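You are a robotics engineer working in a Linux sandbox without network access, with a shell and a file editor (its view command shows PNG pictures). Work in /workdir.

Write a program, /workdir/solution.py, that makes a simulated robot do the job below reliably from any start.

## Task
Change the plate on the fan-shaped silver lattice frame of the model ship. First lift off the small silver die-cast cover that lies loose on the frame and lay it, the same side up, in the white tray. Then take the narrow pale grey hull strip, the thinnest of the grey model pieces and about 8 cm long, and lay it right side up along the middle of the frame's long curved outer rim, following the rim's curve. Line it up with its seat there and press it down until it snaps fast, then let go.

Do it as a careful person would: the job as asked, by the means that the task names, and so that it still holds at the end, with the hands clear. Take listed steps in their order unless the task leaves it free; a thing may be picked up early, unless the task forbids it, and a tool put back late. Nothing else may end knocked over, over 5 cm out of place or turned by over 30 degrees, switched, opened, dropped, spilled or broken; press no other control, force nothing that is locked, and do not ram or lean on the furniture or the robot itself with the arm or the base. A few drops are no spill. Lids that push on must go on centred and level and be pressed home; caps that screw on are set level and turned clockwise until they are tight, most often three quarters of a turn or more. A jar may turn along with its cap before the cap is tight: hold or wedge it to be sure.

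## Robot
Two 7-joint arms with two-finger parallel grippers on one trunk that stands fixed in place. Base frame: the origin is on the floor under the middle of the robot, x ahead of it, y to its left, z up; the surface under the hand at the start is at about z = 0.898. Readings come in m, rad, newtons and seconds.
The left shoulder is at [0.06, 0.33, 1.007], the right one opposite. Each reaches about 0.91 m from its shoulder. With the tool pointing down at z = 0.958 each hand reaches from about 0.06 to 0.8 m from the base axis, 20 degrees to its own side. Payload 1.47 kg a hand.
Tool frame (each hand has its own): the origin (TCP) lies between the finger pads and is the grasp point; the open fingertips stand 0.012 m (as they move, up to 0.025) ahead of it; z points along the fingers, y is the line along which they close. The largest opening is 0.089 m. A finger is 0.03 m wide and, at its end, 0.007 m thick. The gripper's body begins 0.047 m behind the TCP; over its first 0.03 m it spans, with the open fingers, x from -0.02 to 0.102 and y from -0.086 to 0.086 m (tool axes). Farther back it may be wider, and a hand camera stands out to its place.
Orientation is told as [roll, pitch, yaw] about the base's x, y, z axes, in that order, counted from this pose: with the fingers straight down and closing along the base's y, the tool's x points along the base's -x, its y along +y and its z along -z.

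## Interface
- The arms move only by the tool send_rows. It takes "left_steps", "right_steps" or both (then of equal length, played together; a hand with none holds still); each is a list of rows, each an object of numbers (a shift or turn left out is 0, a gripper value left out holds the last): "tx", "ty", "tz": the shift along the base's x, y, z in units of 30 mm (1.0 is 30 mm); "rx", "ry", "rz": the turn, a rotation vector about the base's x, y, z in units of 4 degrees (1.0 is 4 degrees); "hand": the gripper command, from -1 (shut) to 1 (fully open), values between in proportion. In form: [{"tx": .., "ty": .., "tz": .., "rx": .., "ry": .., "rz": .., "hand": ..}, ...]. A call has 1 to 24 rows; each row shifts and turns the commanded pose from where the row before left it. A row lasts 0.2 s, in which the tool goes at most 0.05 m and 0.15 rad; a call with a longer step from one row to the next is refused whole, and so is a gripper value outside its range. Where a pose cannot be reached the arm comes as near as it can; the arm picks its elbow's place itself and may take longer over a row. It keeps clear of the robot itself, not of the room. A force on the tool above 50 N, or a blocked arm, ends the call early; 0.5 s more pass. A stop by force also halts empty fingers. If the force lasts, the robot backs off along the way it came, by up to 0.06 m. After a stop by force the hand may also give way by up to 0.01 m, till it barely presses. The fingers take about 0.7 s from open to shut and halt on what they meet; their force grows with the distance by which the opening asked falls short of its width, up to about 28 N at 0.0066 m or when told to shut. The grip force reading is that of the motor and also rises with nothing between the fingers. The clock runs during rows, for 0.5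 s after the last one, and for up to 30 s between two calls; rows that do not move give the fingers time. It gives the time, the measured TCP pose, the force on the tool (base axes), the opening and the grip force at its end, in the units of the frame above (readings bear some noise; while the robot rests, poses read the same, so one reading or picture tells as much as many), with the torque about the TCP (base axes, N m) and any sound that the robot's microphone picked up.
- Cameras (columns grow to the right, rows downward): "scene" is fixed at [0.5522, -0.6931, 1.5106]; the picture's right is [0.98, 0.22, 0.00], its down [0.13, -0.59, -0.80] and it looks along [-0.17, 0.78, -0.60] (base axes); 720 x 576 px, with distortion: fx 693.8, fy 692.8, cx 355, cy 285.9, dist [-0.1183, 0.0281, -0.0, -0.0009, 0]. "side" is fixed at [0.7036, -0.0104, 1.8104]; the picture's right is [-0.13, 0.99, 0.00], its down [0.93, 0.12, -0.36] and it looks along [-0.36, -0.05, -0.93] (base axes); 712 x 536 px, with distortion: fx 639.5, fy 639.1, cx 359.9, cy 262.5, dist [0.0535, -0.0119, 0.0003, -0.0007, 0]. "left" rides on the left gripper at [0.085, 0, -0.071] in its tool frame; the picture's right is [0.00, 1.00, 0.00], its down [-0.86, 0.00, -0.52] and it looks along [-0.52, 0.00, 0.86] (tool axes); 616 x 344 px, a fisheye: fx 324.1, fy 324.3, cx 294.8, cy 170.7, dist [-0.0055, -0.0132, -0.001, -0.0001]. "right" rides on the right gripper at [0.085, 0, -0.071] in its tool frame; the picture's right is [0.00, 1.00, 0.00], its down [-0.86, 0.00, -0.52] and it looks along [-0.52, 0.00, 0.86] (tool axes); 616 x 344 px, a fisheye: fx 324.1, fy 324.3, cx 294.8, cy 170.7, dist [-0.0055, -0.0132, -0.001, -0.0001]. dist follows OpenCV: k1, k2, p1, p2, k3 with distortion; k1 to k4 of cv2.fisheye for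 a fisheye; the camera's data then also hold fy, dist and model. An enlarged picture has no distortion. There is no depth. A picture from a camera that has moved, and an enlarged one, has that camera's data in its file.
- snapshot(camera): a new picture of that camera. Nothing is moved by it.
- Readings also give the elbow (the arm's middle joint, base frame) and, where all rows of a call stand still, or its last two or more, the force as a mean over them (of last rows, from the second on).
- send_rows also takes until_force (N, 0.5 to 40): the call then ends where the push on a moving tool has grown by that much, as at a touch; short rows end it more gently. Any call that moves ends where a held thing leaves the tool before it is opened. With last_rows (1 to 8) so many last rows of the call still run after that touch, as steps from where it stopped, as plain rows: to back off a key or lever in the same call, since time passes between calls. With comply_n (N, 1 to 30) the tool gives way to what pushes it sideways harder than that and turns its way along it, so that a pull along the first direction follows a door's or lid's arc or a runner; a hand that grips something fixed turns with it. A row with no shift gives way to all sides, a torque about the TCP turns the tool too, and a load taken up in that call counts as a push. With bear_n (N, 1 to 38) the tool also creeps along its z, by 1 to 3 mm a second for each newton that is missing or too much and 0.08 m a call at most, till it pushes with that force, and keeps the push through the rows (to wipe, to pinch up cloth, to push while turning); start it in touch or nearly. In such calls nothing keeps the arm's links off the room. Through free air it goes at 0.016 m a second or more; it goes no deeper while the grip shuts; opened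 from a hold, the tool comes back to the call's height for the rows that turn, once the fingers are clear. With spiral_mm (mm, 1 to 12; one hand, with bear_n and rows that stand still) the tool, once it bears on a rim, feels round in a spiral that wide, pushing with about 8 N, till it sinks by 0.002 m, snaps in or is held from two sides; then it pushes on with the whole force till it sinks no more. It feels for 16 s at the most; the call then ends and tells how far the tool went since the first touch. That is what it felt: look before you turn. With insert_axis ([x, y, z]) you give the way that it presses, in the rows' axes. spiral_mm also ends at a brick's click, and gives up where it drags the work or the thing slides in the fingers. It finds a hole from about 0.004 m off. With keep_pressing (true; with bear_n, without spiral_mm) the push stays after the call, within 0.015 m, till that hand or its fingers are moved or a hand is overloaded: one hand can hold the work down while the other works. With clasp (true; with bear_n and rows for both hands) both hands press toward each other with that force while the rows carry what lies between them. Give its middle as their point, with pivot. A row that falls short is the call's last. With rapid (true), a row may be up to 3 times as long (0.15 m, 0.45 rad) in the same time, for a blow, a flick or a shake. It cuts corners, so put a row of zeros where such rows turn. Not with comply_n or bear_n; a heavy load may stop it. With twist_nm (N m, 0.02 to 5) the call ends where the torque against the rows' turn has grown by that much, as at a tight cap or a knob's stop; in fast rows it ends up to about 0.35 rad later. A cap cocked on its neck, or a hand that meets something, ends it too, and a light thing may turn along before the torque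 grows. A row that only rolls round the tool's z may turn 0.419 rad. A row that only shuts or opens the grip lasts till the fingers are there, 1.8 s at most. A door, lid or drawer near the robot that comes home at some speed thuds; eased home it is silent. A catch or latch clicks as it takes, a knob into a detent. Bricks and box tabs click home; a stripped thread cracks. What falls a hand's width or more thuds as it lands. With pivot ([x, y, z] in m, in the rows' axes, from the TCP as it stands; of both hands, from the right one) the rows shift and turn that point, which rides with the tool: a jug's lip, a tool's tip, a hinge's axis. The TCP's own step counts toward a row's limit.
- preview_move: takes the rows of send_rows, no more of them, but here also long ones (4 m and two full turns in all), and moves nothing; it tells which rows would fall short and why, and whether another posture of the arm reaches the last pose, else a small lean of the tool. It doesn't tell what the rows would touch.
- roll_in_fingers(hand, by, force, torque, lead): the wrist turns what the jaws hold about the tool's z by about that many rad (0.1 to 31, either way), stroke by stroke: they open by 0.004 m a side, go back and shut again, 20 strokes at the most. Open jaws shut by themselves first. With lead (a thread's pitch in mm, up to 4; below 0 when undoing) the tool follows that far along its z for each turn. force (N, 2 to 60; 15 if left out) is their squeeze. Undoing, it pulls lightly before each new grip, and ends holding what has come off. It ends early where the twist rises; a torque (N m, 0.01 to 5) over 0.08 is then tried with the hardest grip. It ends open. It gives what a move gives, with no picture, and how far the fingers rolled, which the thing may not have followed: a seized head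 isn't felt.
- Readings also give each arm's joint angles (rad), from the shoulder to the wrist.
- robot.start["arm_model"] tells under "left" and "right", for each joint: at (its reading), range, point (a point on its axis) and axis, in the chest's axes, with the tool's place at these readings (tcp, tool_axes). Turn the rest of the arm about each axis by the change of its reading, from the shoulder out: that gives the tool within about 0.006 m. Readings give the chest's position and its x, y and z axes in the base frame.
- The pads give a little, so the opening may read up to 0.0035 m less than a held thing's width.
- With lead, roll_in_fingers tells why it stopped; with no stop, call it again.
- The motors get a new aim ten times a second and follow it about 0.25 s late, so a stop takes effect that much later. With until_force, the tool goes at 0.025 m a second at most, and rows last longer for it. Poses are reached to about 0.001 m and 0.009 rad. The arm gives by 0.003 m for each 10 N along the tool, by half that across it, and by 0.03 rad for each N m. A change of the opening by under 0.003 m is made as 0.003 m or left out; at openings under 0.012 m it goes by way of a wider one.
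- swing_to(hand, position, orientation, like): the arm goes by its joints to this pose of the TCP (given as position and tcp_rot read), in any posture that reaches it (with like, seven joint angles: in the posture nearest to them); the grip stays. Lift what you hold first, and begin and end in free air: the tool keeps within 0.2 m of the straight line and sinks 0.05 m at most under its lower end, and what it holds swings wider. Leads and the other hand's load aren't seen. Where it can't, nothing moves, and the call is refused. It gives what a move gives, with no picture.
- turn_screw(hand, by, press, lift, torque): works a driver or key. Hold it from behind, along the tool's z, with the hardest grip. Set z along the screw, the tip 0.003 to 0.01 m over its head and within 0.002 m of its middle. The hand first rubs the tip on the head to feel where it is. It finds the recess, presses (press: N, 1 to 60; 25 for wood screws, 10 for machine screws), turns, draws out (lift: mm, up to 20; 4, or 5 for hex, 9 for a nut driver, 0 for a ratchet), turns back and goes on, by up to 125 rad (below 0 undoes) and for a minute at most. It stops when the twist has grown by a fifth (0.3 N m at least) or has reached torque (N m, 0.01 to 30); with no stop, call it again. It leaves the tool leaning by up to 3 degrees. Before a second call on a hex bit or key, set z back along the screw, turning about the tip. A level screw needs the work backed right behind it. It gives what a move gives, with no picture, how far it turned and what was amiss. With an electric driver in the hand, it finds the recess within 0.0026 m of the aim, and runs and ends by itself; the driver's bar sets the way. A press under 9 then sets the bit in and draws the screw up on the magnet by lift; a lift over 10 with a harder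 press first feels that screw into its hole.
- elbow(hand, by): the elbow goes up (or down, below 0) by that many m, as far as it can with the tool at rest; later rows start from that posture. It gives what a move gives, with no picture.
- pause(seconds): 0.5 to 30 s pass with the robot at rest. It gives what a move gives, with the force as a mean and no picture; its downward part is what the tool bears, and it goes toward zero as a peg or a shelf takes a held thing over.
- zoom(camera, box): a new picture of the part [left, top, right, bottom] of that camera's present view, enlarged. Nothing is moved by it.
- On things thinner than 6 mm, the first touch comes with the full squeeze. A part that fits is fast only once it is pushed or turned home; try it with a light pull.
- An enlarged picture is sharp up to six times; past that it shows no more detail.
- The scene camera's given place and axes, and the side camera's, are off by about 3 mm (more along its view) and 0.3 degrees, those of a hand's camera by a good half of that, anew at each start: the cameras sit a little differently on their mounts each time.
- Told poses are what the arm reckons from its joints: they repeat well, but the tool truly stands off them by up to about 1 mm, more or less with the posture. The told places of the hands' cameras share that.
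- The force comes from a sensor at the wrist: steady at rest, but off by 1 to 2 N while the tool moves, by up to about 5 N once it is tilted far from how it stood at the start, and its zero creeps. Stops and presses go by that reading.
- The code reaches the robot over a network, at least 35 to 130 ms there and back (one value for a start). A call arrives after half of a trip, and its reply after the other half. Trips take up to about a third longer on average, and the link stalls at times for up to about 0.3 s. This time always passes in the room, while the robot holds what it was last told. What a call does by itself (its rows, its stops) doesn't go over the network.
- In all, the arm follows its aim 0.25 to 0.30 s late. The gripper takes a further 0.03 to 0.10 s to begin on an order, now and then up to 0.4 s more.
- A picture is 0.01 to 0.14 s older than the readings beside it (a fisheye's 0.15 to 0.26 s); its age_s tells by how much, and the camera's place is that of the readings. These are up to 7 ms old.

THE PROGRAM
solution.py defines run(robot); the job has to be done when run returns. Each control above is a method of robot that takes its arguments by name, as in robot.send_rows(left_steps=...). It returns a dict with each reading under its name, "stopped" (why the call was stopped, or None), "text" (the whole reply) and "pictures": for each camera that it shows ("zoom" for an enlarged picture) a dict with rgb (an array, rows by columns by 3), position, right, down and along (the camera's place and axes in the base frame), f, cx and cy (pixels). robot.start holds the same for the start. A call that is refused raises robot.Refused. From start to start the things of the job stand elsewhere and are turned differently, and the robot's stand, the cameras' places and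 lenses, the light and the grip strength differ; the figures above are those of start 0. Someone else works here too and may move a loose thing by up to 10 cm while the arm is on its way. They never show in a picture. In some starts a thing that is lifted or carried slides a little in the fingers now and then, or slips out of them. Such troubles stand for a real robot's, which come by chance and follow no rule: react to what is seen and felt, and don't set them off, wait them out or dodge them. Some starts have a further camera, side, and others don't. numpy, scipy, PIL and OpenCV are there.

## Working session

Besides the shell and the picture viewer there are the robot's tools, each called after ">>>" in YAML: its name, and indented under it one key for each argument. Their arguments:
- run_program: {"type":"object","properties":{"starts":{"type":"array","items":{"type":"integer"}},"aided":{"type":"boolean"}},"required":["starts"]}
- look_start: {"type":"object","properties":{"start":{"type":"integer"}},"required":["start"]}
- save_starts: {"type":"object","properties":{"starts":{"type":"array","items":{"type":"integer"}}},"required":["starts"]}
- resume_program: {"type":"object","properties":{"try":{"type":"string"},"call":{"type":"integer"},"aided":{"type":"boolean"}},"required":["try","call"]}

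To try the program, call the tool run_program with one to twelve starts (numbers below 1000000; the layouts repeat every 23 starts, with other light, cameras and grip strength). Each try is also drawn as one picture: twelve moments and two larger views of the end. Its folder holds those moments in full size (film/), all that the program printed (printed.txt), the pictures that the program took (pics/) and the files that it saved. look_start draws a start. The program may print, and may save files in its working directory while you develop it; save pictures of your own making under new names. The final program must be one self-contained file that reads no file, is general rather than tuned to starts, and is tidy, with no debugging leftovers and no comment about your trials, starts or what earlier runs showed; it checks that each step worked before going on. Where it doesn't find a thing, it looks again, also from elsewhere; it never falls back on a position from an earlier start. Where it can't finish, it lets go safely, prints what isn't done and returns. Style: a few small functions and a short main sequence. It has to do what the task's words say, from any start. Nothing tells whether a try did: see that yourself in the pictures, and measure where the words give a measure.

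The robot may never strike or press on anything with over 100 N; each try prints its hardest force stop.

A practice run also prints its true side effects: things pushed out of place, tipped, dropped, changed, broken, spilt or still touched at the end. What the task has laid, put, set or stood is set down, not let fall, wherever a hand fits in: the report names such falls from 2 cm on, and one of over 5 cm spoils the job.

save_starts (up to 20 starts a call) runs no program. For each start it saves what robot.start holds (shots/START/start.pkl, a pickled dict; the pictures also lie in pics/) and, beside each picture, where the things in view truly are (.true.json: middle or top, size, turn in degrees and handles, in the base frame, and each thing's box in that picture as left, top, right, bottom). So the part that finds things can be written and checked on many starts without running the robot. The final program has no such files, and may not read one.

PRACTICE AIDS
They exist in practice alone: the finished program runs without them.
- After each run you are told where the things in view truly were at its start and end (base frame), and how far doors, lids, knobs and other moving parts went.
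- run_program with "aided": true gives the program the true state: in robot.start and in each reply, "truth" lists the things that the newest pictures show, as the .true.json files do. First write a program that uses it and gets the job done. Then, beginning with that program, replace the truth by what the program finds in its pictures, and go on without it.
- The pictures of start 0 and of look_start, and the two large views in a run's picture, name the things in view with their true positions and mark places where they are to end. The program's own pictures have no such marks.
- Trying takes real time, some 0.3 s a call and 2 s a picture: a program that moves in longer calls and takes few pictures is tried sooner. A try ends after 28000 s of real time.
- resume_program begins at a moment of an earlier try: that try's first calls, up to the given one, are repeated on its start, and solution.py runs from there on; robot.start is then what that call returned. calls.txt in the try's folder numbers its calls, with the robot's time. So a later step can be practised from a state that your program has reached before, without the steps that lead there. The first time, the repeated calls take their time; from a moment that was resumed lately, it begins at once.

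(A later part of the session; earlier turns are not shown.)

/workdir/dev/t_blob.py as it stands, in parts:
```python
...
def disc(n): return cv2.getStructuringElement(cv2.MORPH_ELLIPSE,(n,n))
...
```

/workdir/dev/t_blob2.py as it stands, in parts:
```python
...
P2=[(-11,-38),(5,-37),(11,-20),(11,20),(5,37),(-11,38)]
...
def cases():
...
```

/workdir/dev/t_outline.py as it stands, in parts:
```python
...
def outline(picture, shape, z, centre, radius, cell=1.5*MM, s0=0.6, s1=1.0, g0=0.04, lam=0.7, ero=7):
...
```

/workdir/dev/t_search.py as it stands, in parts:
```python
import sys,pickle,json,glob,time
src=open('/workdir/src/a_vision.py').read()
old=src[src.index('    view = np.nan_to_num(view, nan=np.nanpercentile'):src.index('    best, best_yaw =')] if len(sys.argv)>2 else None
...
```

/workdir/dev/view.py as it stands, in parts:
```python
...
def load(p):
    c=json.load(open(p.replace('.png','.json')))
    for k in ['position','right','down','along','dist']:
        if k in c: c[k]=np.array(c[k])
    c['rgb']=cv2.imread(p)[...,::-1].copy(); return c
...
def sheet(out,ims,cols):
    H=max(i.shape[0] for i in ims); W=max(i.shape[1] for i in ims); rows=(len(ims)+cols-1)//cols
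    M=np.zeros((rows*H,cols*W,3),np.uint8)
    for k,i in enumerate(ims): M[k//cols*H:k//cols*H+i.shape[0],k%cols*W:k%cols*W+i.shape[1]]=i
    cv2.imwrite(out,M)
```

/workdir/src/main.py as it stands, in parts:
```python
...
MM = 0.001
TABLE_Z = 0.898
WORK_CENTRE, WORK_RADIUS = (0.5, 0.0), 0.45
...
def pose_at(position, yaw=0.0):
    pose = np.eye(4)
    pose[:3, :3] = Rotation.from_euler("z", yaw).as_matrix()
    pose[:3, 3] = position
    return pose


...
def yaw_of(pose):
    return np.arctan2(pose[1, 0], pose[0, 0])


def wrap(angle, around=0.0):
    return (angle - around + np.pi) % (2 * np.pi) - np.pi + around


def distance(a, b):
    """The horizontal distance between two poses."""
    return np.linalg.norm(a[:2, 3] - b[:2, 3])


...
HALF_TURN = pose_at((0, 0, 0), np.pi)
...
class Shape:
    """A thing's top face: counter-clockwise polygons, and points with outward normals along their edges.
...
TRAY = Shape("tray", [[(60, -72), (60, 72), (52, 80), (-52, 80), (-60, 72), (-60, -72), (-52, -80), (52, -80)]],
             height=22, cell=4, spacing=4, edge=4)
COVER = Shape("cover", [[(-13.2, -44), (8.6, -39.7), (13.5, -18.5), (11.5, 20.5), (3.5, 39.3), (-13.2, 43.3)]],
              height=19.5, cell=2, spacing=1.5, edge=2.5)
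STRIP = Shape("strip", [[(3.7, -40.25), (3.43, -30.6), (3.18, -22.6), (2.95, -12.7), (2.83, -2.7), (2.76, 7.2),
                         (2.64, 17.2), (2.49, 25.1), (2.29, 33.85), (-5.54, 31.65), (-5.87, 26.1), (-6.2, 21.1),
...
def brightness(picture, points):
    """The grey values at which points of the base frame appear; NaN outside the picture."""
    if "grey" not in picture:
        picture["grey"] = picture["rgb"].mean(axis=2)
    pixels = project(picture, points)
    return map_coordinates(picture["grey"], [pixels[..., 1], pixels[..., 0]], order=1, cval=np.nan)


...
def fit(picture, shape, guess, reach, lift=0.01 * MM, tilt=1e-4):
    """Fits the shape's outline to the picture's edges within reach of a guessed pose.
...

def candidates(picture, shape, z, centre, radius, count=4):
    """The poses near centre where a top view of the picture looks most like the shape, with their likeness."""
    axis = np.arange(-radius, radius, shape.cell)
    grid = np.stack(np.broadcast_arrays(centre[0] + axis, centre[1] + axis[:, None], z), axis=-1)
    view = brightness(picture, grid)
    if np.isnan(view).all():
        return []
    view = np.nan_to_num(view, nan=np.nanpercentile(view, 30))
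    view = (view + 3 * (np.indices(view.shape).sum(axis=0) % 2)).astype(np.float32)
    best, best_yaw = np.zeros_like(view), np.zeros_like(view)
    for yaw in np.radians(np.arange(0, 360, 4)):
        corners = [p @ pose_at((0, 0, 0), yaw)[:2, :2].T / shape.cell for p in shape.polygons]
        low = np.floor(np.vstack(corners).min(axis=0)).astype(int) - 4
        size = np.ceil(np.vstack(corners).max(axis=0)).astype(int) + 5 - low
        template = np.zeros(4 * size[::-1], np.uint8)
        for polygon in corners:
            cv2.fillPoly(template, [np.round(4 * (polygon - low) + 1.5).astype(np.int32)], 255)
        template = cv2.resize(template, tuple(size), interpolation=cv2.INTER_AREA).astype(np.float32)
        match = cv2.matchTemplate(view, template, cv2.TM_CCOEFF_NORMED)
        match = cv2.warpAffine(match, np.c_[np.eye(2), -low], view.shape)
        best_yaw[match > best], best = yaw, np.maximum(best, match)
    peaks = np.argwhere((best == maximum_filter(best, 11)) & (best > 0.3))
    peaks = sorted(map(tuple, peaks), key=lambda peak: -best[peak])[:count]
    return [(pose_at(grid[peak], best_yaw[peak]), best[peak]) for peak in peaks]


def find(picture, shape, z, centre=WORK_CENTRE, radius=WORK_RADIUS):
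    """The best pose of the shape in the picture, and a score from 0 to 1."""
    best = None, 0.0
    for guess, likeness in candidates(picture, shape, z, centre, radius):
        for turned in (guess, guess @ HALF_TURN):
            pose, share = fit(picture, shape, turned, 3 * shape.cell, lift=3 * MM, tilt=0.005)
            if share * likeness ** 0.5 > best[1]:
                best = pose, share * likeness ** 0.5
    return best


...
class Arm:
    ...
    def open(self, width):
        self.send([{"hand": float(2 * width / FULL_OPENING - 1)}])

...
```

```bash
cd /workdir && cat > dev/t_blob3.py <<'E'
exec(open('/workdir/dev/t_blob2.py').read().split("if __name__=='__main__':\n    from multi")[0])
def see_cover(picture, tray, place, radius=0.16, k=1.5, b=0.05, m=13):
    ax=np.arange(-radius,radius,MM)
    grid=np.stack(np.broadcast_arrays(place[0]+ax,place[1]+ax[:,None],0.914),-1)
    view=brightness(picture,grid); inset=(TRAY.polygons[0].max(axis=0)-np.abs((grid-tray[:3,3])@tray[:3,:2])).min(-1)
    dark=np.nanmedian(view[inset<0]); view=gaussian_filter(np.nan_to_num(view,nan=dark),0.7)
    wide=cv2.morphologyEx(np.where(inset<-3*MM,view,dark),cv2.MORPH_OPEN,disc(13))>k*dark
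    creases=(cv2.morphologyEx(view,cv2.MORPH_BLACKHAT,disc(5))>b*view)&(inset>m*MM)
    mask=wide|cv2.morphologyEx(np.uint8(creases),cv2.MORPH_CLOSE,disc(7))
    out=[]
    for c in cv2.findContours(mask,cv2.RETR_EXTERNAL,cv2.CHAIN_APPROX_NONE)[0]:
        (x,y),(w,h),a=cv2.minAreaRect(c)
        if 13<min(w,h)<36 and 30<max(w,h)<100:
            out.append((pose_at(grid[round(y),round(x)],np.radians(a+90*(w>h))),min(w,h),max(w,h)))
    return sorted(out,key=lambda o:np.linalg.norm(o[0][:2,3]-place[:2])),mask
if __name__=='__main__':
    ims=[]
    for p,c,y,t,tray in cases():
        r,mask=see_cover(load(p),tray,c+[0.02,0,0])
        s=''
        for q,w,l in r[:2]:
            e=(q[:2,3]-c[:2])@pose_at((0,0,0),np.radians(y+90))[:2,:2]*1000
            s+=' | %5.1f %5.1f %4.0f° w%.0f l%.0f'%(*e,np.degrees(wrap(2*(yaw_of(q)-np.radians(y+90))))/2,w,l)
        print(p[5:24],'t%3.0f'%t,s); ims.append(cv2.resize(np.dstack([mask[::-1]*255]*3),(160,160),interpolation=cv2.INTER_AREA))
    sheet('/tmp/s.png',ims,8)
E
python3 dev/t_blob3.py
```

```text
017_start0/pics/016 t180  |   1.3  22.5   -3° w23 l46
017_start2/pics/016 t180  |   2.6  10.1   -2° w24 l79 | -31.8 127.6    8° w34 l42
017_start2/pics/051 t180  |  10.2   3.5    5° w19 l99 | 162.0  -4.5   -3° w35 l64
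017_start2/pics/086 t174 
017_start2/pics/121 t176  |   6.3   4.7    4° w20 l94 | -109.6 106.9   87° w30 l50
017_start2/pics/153 t180  | 164.4   3.4   -3° w29 l63
017_start5/pics/016 t180  |  -3.5  28.4   -5° w21 l35 | 175.9  36.8   -5° w14 l37
017_start5/pics/062 t180  |  -2.9   4.1   -1° w24 l82 | 164.9  -4.8   -2° w28 l62
017_start5/pics/096 t180  |  -3.8   2.3   -5° w23 l83
018_start0/pics/019 t  2  |   0.1   5.0    8° w27 l84 | 101.8 103.2  -44° w30 l44
018_start0/pics/038 t  4  |   0.0   1.0    4° w23 l81 | -77.9 -162.7   89° w31 l88
018_start0/pics/058 t  0  |   2.7  18.0    7° w26 l72 | -36.3 -39.6  -14° w15 l53
018_start0/pics/076 t  9  |  -4.1   3.9    1° w25 l75
018_start0/pics/097 t  0  |   2.6  23.4    6° w26 l60 | -30.7 -42.4   -8° w16 l55
018_start0/pics/113 t 13  |  -4.1   5.3    1° w28 l72 |  68.2 104.9    3° w17 l44
018_start0/pics/134 t  0  |   3.9   4.1   -1° w29 l97 |  41.9 -51.3   15° w14 l54
018_start0/pics/150 t 13  |  -4.8   1.4   -2° w28 l81 | 115.0  56.5  -16° w30 l33
018_start0/pics/169 t  0  |   2.2   4.9    1° w29 l96 |  38.4 -46.4   12° w15 l55
018_start0/pics/185 t 12  | -124.4 -157.7   87° w30 l45
018_start0/pics/204 t  0  |   1.9   6.0    0° w28 l96 |  43.7 -38.2   16° w16 l53
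018_start0/pics/219 t  8  |  -1.3  -2.5    0° w26 l81 | -187.3  48.3  -83° w19 l32
018_start2/pics/019 t  2  |   2.0  -0.9    1° w24 l83
018_start2/pics/038 t 11  |   3.5   2.4   -3° w26 l90 |  68.2  64.1   29° w23 l38
018_start2/pics/058 t  0  | -38.0 -39.0  -13° w15 l39 | 161.0 -147.0  -90° w26 l36
018_start2/pics/076 t 10  |   4.1   3.5    7° w23 l81 | 116.0 -60.5  -73° w27 l70
018_start5/pics/019 t  1  |   0.8   4.0    4° w27 l86 | 124.4  65.6   -1° w20 l38
018_start5/pics/038 t  5  |   0.7   5.3    5° w28 l87 | -139.2 -114.9   61° w23 l93
018_start5/pics/058 t  0  |  -2.1   6.0   -1° w29 l98 | -42.4 -33.7  -13° w16 l62
018_start5/pics/076 t  9  |  -0.2  15.1    8° w22 l62
018_start5/pics/096 t  0  | -38.5 -36.8  -11° w16 l64 | 172.2 -140.3  -86° w16 l34
018_start5/pics/112 t 10  |  -4.8  11.4    3° w28 l73
018_start5/pics/132 t  0  |  -2.8   5.7   -0° w29 l98 | -35.6 -34.3   -5° w16 l61
018_start5/pics/148 t 13  |  -3.3   6.5    0° w26 l81
016_start6/pics/022 t 28  |  -2.2   5.9    2° w19 l82 | -93.3  64.8   20° w27 l30
016_start2/pics/027 t  0  |  -2.4  21.0    4° w27 l67
016_start3/pics/026 t  0  |  -5.7  18.8    6° w28 l66 | 114.2 -90.1   87° w22 l84
016_start5/pics/026 t  0  |  -5.1   1.7    3° w28 l97 | 112.7 -87.2   89° w21 l84
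016_start7/pics/045 t  0  |  -1.9   4.6    0° w26 l82 | -72.9  30.9   67° w23 l34
016_start1/pics/026 t  0  | 114.1 -87.1   88° w20 l79 | 166.2 -145.3  -88° w18 l36
```

```bash
cd /workdir && cat > dev/t_blob4.py <<'E'
exec(open('/workdir/dev/t_blob2.py').read().split("def ev(args)")[0])
def see(pic,tray,centre,radius,P=P2,a=0.3,b=0.04,m=0.011,op=7,lam=1.0,d=3,cell=1.5*MM,er=7,show=False):
    ax=np.arange(-radius,radius,cell)
    g=np.stack(np.broadcast_arrays(centre[0]+ax,centre[1]+ax[:,None],0.914),-1)
    v=np.log(brightness(pic,g)+10); dark=np.nanpercentile(v,20); v=np.nan_to_num(v,nan=dark)
    inset=([0.06,0.08]-np.abs((g-tray[:3,3])@tray[:3,:2])).min(-1)
    solid=cv2.morphologyEx(np.where(inset<-0.002,v,dark),cv2.MORPH_OPEN,disc(op))
    e=cv2.morphologyEx(solid,cv2.MORPH_GRADIENT,disc(3))/a*(inset<-0.004)
    cre=cv2.morphologyEx(gaussian_filter(v,0.6),cv2.MORPH_BLACKHAT,disc(5))/b*(inset>m)
    E=np.float32(cv2.dilate(np.minimum(e+cre,1)**2,disc(d)))
    best=np.zeros_like(E); by=np.zeros_like(E); h=32
    for yaw in np.radians(np.arange(0,360,4)):
        pts=np.round(16*(np.array(P)*MM@pose_at((0,0,0),yaw)[:2,:2].T/cell+h)).astype(np.int32)
        line=np.float32(cv2.polylines(np.zeros((2*h+1,2*h+1),np.uint8),[pts],True,255,1,cv2.LINE_AA,4))
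        inner=np.float32(cv2.erode(cv2.fillPoly(np.zeros((2*h+1,2*h+1),np.uint8),[pts],1,8,4),disc(er+2)))
        mm=cv2.filter2D(E,-1,line/line.sum()-lam*inner/inner.sum(),borderType=cv2.BORDER_CONSTANT)
        by[mm>best],best=yaw,np.maximum(best,mm)
    peaks=np.argwhere((best==maximum_filter(best,15))&(best>0.1))
    peaks=sorted(map(tuple,peaks),key=lambda p:-best[p])[:6]
    if show: return E
    return [(pose_at(g[p],by[p]),best[p]) for p in peaks]
def ev(args):
    (p,c,y,t,tray),kw=args
    r=see(load(p),tray,c+[0.02,0,0],0.13,**kw)
    ok=lambda q:np.linalg.norm(q[:2,3]-c[:2])<0.02 and abs(wrap(2*(yaw_of(q)-np.radians(y+90))))<0.45
    tr=max([s for q,s in r if ok(q)]+[0]); fa=max([s for q,s in r if np.linalg.norm(q[:2,3]-c[:2])>0.03]+[0])
    e=(r[0][0][:2,3]-c[:2])@pose_at((0,0,0),np.radians(y+90))[:2,:2]*1000
    return tr,fa,e[0],e[1],np.degrees(wrap(2*(yaw_of(r[0][0])-np.radians(y+90))))/2
if __name__=='__main__':
    from multiprocessing import Pool
    cv2.setNumThreads(1); S=cases()
    with Pool(2) as P:
        for kw in eval(sys.argv[1]):
            R=np.array(P.map(ev,[(s,kw) for s in S]))
            print(str(kw)[-40:],'true min %.2f p10 %.2f med %.2f | false max %.2f med %.2f | margin min %.2f | lat sd %.1f max %.1f yaw max %.0f'%(R[:,0].min(),np.percentile(R[:,0],10),np.median(R[:,0]),R[:,1].max(),np.median(R[:,1]),(R[:,0]-R[:,1]).min(),R[:,2].std(),abs(R[:,2]).max(),abs(R[:,4]).max()))
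        if len(sys.argv)>2:
            for s,r in zip(S,R):
                if r[0]-r[1]<float(sys.argv[2]): print(s[0][5:24],s[1:4],r.round(2))
E
time python3 dev/t_blob4.py "[dict(P=P1),dict(op=9),dict(lam=0.5),dict(d=1),dict(d=5,er=9),dict(a=0.2),dict(b=0.06),{}]" 0.15
```

```text
12, -20), (12, 20), (6, 38), (-12, 40)]} true min 0.52 p10 0.64 med 0.83 | false max 0.79 med 0.63 | margin min -0.14 | lat sd 36.9 max 112.2 yaw max 87
{'op': 9} true min 0.55 p10 0.68 med 0.83 | false max 0.90 med 0.68 | margin min -0.20 | lat sd 38.9 max 113.7 yaw max 87
{'lam': 0.5} true min 0.59 p10 0.71 med 0.86 | false max 0.90 med 0.70 | margin min -0.13 | lat sd 39.0 max 115.2 yaw max 87
{'d': 1} true min 0.50 p10 0.51 med 0.68 | false max 0.74 med 0.58 | margin min -0.24 | lat sd 37.4 max 115.2 yaw max 88
{'d': 5, 'er': 9} true min 0.00 p10 0.68 med 0.85 | false max 0.89 med 0.77 | margin min -0.72 | lat sd 55.5 max 115.3 yaw max 89
{'a': 0.2} true min 0.55 p10 0.68 med 0.81 | false max 0.86 med 0.69 | margin min -0.13 | lat sd 41.1 max 115.2 yaw max 89
{'b': 0.06} true min 0.56 p10 0.63 med 0.83 | false max 0.87 med 0.67 | margin min -0.22 | lat sd 34.0 max 113.7 yaw max 87
{} true min 0.55 p10 0.68 med 0.82 | false max 0.87 med 0.67 | margin min -0.18 | lat sd 38.9 max 113.7 yaw max 87
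017_start0/pics/016 (array([ 0.537, -0.092,  0.905]), -74.0, 180.0) [ 0.86  0.71 -0.13  6.8  -4.  ]
017_start2/pics/051 (array([ 0.628, -0.052,  0.909]), -87.0, 180.0) [  0.55   0.64 100.12  28.3   -3.  ]
017_start2/pics/086 (array([ 0.455, -0.162,  0.92 ]), -89.0, 174.0) [0.62 0.61 4.14 7.93 3.  ]
017_start2/pics/121 (array([ 0.498, -0.174,  0.917]), -87.0, 176.0) [0.63 0.59 2.99 9.36 5.  ]
017_start2/pics/153 (array([ 0.622, -0.061,  0.91 ]), -87.0, 180.0) [  0.59   0.64  92.64 -28.39  -3.  ]
017_start5/pics/016 (array([ 0.595, -0.045,  0.906]), -85.0, 180.0) [  0.71   0.74 -30.17  73.91  -1.  ]
018_start0/pics/058 (array([ 0.621, -0.051,  0.909]), -91.0, 0.0) [0.84 0.74 2.41 5.04 1.  ]
018_start0/pics/097 (array([ 0.62 , -0.051,  0.909]), -96.0, 0.0) [0.81 0.74 2.12 3.74 2.  ]
018_start0/pics/113 (array([ 0.53 , -0.058,  0.919]), -11.0, 13.0) [ 0.81  0.74 -3.12  2.96 -3.  ]
018_start0/pics/134 (array([ 0.62 , -0.039,  0.909]), -91.0, 0.0) [ 0.79  0.73  2.52 -0.96 -3.  ]
018_start0/pics/169 (array([ 0.621, -0.046,  0.909]), -88.0, 0.0) [0.75 0.74 1.17 4.96 2.  ]
018_start0/pics/204 (array([ 0.616, -0.052,  0.909]), -91.0, 0.0) [0.78 0.78 0.94 3.52 1.  ]
018_start2/pics/058 (array([ 0.67 , -0.054,  0.909]), -90.0, 0.0) [0.79 0.73 1.   6.5  4.  ]
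018_start2/pics/076 (array([ 0.497, -0.165,  0.909]), -19.0, 10.0) [0.94 0.8  4.56 2.1  5.  ]
018_start5/pics/058 (array([0.671, 0.   , 0.909]), -91.0, 0.0) [ 0.78  0.7  -3.59  4.94  1.  ]
018_start5/pics/096 (array([0.668, 0.   , 0.909]), -94.0, 0.0) [ 0.77  0.73 -2.24  3.35  0.  ]
018_start5/pics/112 (array([ 0.576, -0.061,  0.919]), -9.0, 10.0) [ 0.82  0.75 -3.72  7.51 -5.  ]
018_start5/pics/132 (array([ 0.669, -0.004,  0.909]), -98.0, 0.0) [ 0.83  0.74 -2.68  4.67  0.  ]
018_start5/pics/148 (array([ 0.571, -0.021,  0.917]), -11.0, 13.0) [ 0.84  0.7  -2.51  7.66 -3.  ]
016_start2/pics/027 (array([ 0.671, -0.048,  0.909]), -91, 0) [  0.69   0.87 103.18 -95.21  85.  ]
016_start3/pics/026 (array([ 0.705, -0.054,  0.909]), -92, 0) [  0.73   0.86 109.22 -90.24  86.  ]
016_start5/pics/026 (array([ 0.657, -0.004,  0.909]), -93, 0) [  0.76   0.82 113.69 -86.67  87.  ]
016_start1/pics/026 (array([ 0.707, -0.006,  0.909]), -92, 0) [  0.75   0.84 113.61 -87.09  86.  ]
real	0m35.467s
user	1m6.264s
sys	0m0.888s
```

```bash
cd /workdir && cp -r src src_v1 && python3 - <<'E'
s=open('src/a_vision.py').read()
a=s.index('def candidates'); b=s.index('def find(')
s=s[:a]+'''def top_view(picture, z, centre, radius, cell):
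    """A level grid of points round centre, and the grey values there; what is out of view counts as dark."""
    axis = np.arange(-radius, radius, cell)
    grid = np.stack(np.broadcast_arrays(centre[0] + axis, centre[1] + axis[:, None], z), axis=-1)
    view = brightness(picture, grid)
    return grid, np.float32(np.nan_to_num(view, nan=np.percentile(picture["grey"], 25)))


def best_matches(grid, shape, match):
    """Tries the shape's silhouette at all turns; match scores it at all places. Returns four poses with scores."""
    best, best_yaw = np.zeros((2, *grid.shape[:2]))
    for yaw in np.radians(np.arange(0, 360, 4)):
        corners = [p @ pose_at((0, 0, 0), yaw)[:2, :2].T / shape.cell for p in shape.polygons]
        low = np.floor(np.vstack(corners).min(axis=0)).astype(int) - 4
        size = np.ceil(np.vstack(corners).max(axis=0)).astype(int) + 5 - low
        silhouette = np.zeros(4 * size[::-1], np.uint8)
        for polygon in corners:
            cv2.fillPoly(silhouette, [np.round(4 * (polygon - low) + 1.5).astype(np.int32)], 255)
        scores = match(np.float32(cv2.resize(silhouette, tuple(size), interpolation=cv2.INTER_AREA)))
        scores = cv2.warpAffine(scores, np.c_[np.eye(2), -low], best.shape)
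        best_yaw[scores > best], best = yaw, np.maximum(best, scores)
    peaks = np.argwhere((best == maximum_filter(best, 11)) & (best > 0.3))
    peaks = sorted(map(tuple, peaks), key=lambda peak: -best[peak])[:4]
    return [(pose_at(grid[peak], best_yaw[peak]), best[peak]) for peak in peaks]


def find(picture, shape, centre=WORK_CENTRE, radius=WORK_RADIUS):
    """The best pose of a bright shape in the picture, and a score from 0 to 1."""
    grid, view = top_view(picture, TABLE_Z + shape.height, centre, radius, shape.cell)
    view += 3 * (np.indices(view.shape).sum(axis=0) % 2)        # keeps blank areas from matching
    best = None, 0.0
    for guess, likeness in best_matches(grid, shape, lambda s: cv2.matchTemplate(view, s, cv2.TM_CCOEFF_NORMED)):
        for turned in (guess, guess @ HALF_TURN):
            pose, share = fit(picture, shape, turned, 3 * shape.cell, lift=3 * MM, tilt=0.005)
            if share * likeness ** 0.5 > best[1]:
                best = pose, share * likeness ** 0.5
    return best


def morph(image, operation, size):
    return cv2.morphologyEx(image, operation, cv2.getStructuringElement(cv2.MORPH_ELLIPSE, (size, size)))


def inside_tray(tray, points):
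    """How far points lie inside the tray's outline."""
    return (TRAY.polygons[0].max(axis=0) - np.abs((points - tray[:3, 3]) @ tray[:3, :2])).min(axis=-1)


def find_cover(picture, tray, place):
    """The cover's pose near a place, or None.

    Outside the tray it is a bright patch wider than the frame's bars; inside, only its dark outline shows.
    """
    grid, view = top_view(picture, TABLE_Z + COVER.height, place[:2, 3], 0.17, COVER.cell)
    view, depth = np.log(view + 10), inside_tray(tray, grid)
    dark = np.percentile(view, 25)
    patches = morph(np.where(depth < -2 * MM, view, dark), cv2.MORPH_OPEN, 7)
    edges = (morph(patches, cv2.MORPH_GRADIENT, 3) / 0.3 * (depth < -4 * MM)
             + morph(cv2.GaussianBlur(view, (0, 0), 0.6), cv2.MORPH_BLACKHAT, 5) / 0.05 * (depth > 11 * MM))
    edges = morph(np.minimum(edges, 1) ** 2, cv2.MORPH_DILATE, 3)
    not_cover = np.maximum(edges, (patches < dark + 0.25) & (depth < -4 * MM))

    def match(silhouette):
        body = np.float32(silhouette > 127)
        rim, core = body - morph(body, cv2.MORPH_ERODE, 3), morph(body, cv2.MORPH_ERODE, 9)
        return (cv2.matchTemplate(edges, rim / rim.sum(), cv2.TM_CCORR)
                - cv2.matchTemplate(not_cover, core / core.sum(), cv2.TM_CCORR))

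    found = [(score - 20 * distance(pose, place) ** 2, pose) for pose, score in best_matches(grid, COVER, match)]
    score, pose = max(found, key=lambda pair: pair[0], default=(0, None))
    return pose if score > 0.5 else None
'''
import re
a=s.index('COVER = Shape'); b=s.index('STRIP = Shape')
s=s[:a]+'''COVER = Shape("cover", [[(-12.5, -40), (6.5, -38), (12.5, -20), (12.5, 20), (6.5, 38), (-12.5, 40)]],
              height=16, cell=1.5, spacing=1.5, edge=2.5)
'''+s[b:]
s=re.sub(r'OVER_WALLS_Z = .*\n',"COVER_LIFT = 0.027           # takes all of the held cover over the tray's walls, however it lay\n",s)
open('src/a_vision.py','w').write(s)
E
cat > dev/t_cover.py <<'E'
exec(open('/workdir/dev/t_blob2.py').read().split("def ev(args)")[0])
_bm=best_matches; LAST=[]
def best_matches(*a):
    r=_bm(*a); LAST[:]=r; return r
_old=trays
rows=[]
for p,c,y,t,tray in cases():
    q=find_cover(load(p),tray,pose_at(c+[0.04,0,0]))
    tr=max([s for r,s in LAST if np.linalg.norm(r[:2,3]-c[:2])<0.02]+[0]); fa=max([(s,np.linalg.norm(r[:2,3]-c[:2])) for r,s in LAST if np.linalg.norm(r[:2,3]-c[:2])>0.02]+[(0,0)])
    if q is None: print(p[5:24],'NONE',round(tr,2)); continue
    e=(q[:2,3]-c[:2])@pose_at((0,0,0),np.radians(y+90))[:2,:2]*1000; dy=np.degrees(wrap(2*(yaw_of(q)-np.radians(y+90))))/2
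    rows.append((tr,fa[0],*e,dy))
    if tr-fa[0]<0.15 or abs(e[0])>4 or abs(dy)>5: print(p[5:24],t,'true %.2f false %.2f@%.0f'%(tr,fa[0],fa[1]*1000),e.round(1),round(dy))
R=np.array(rows); print(len(R),np.percentile(R,[0,10,50,90,100],axis=0).round(2))
E
cat src/a_vision.py src/b_arm.py src/c_task.py > src/main.py; python3 dev/t_cover.py
```

```text
017_start2/pics/051 180.0 true 0.54 false 0.57@104 [2.5 9.9] 1
017_start2/pics/086 174.0 true 0.60 false 0.54@49 [3.6 6.9] 3
017_start2/pics/121 176.0 true 0.56 false 0.60@93 [ 91.1 -18.8] -3
017_start2/pics/153 180.0 true 0.60 false 0.73@176 [0.9 7. ] -3
017_start5/pics/016 180.0 true 0.72 false 0.72@169 [-6.5  6.1] -5
017_start5/pics/062 180.0 true 0.87 false 0.59@128 [-5.4  4.2] -2
017_start5/pics/096 180.0 true 0.81 false 0.63@136 [-5.4  1.5] -5
018_start0/pics/097 0.0 true 0.84 false 0.72@116 [1.7 2.7] 2
018_start0/pics/113 13.0 true 0.78 false 0.67@202 [-2.2 -7. ] -3
018_start0/pics/150 13.0 true 0.90 false 0.65@212 [-2.1  0.1] -6
018_start0/pics/169 0.0 true 0.86 false 0.73@114 [2.  0.9] 2
018_start0/pics/185 12.0 true 0.80 false 0.68@157 [-3.8 -4.8] -5
018_start2/pics/038 11.0 true 0.95 false 0.55@127 [ 3.6 -2.7] -8
018_start2/pics/058 0.0 true 0.85 false 0.71@146 [0.5 4. ] 0
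018_start2/pics/076 10.0 true 0.98 false 0.48@142 [4.4 4.2] 9
018_start5/pics/076 9.0 true 0.92 false 0.58@177 [0.4 7. ] 7
018_start5/pics/096 0.0 true 0.79 false 0.69@62 [-1.4  5.4] 0
018_start5/pics/112 10.0 true 0.87 false 0.52@121 [-4.3  4.9] -5
016_start2/pics/027 0 true 0.73 false 0.80@139 [0.4 4. ] 1
016_start3/pics/026 0 true 0.71 false 0.80@148 [-2.7  5.4] 6
016_start5/pics/026 0 true 0.74 false 0.72@144 [-4.   0.8] 3
016_start1/pics/026 0 true 0.71 false 0.76@141 [-2.5  0.9] 2
39 [[  0.54   0.46  -6.49 -18.8   -8.  ]
 [  0.69   0.5   -4.1   -3.05  -5.  ]
 [  0.86   0.63  -0.47   3.61   1.  ]
 [  0.96   0.73   3.48   6.97   3.  ]
 [  0.98   0.8   91.14   9.88   9.  ]]
```

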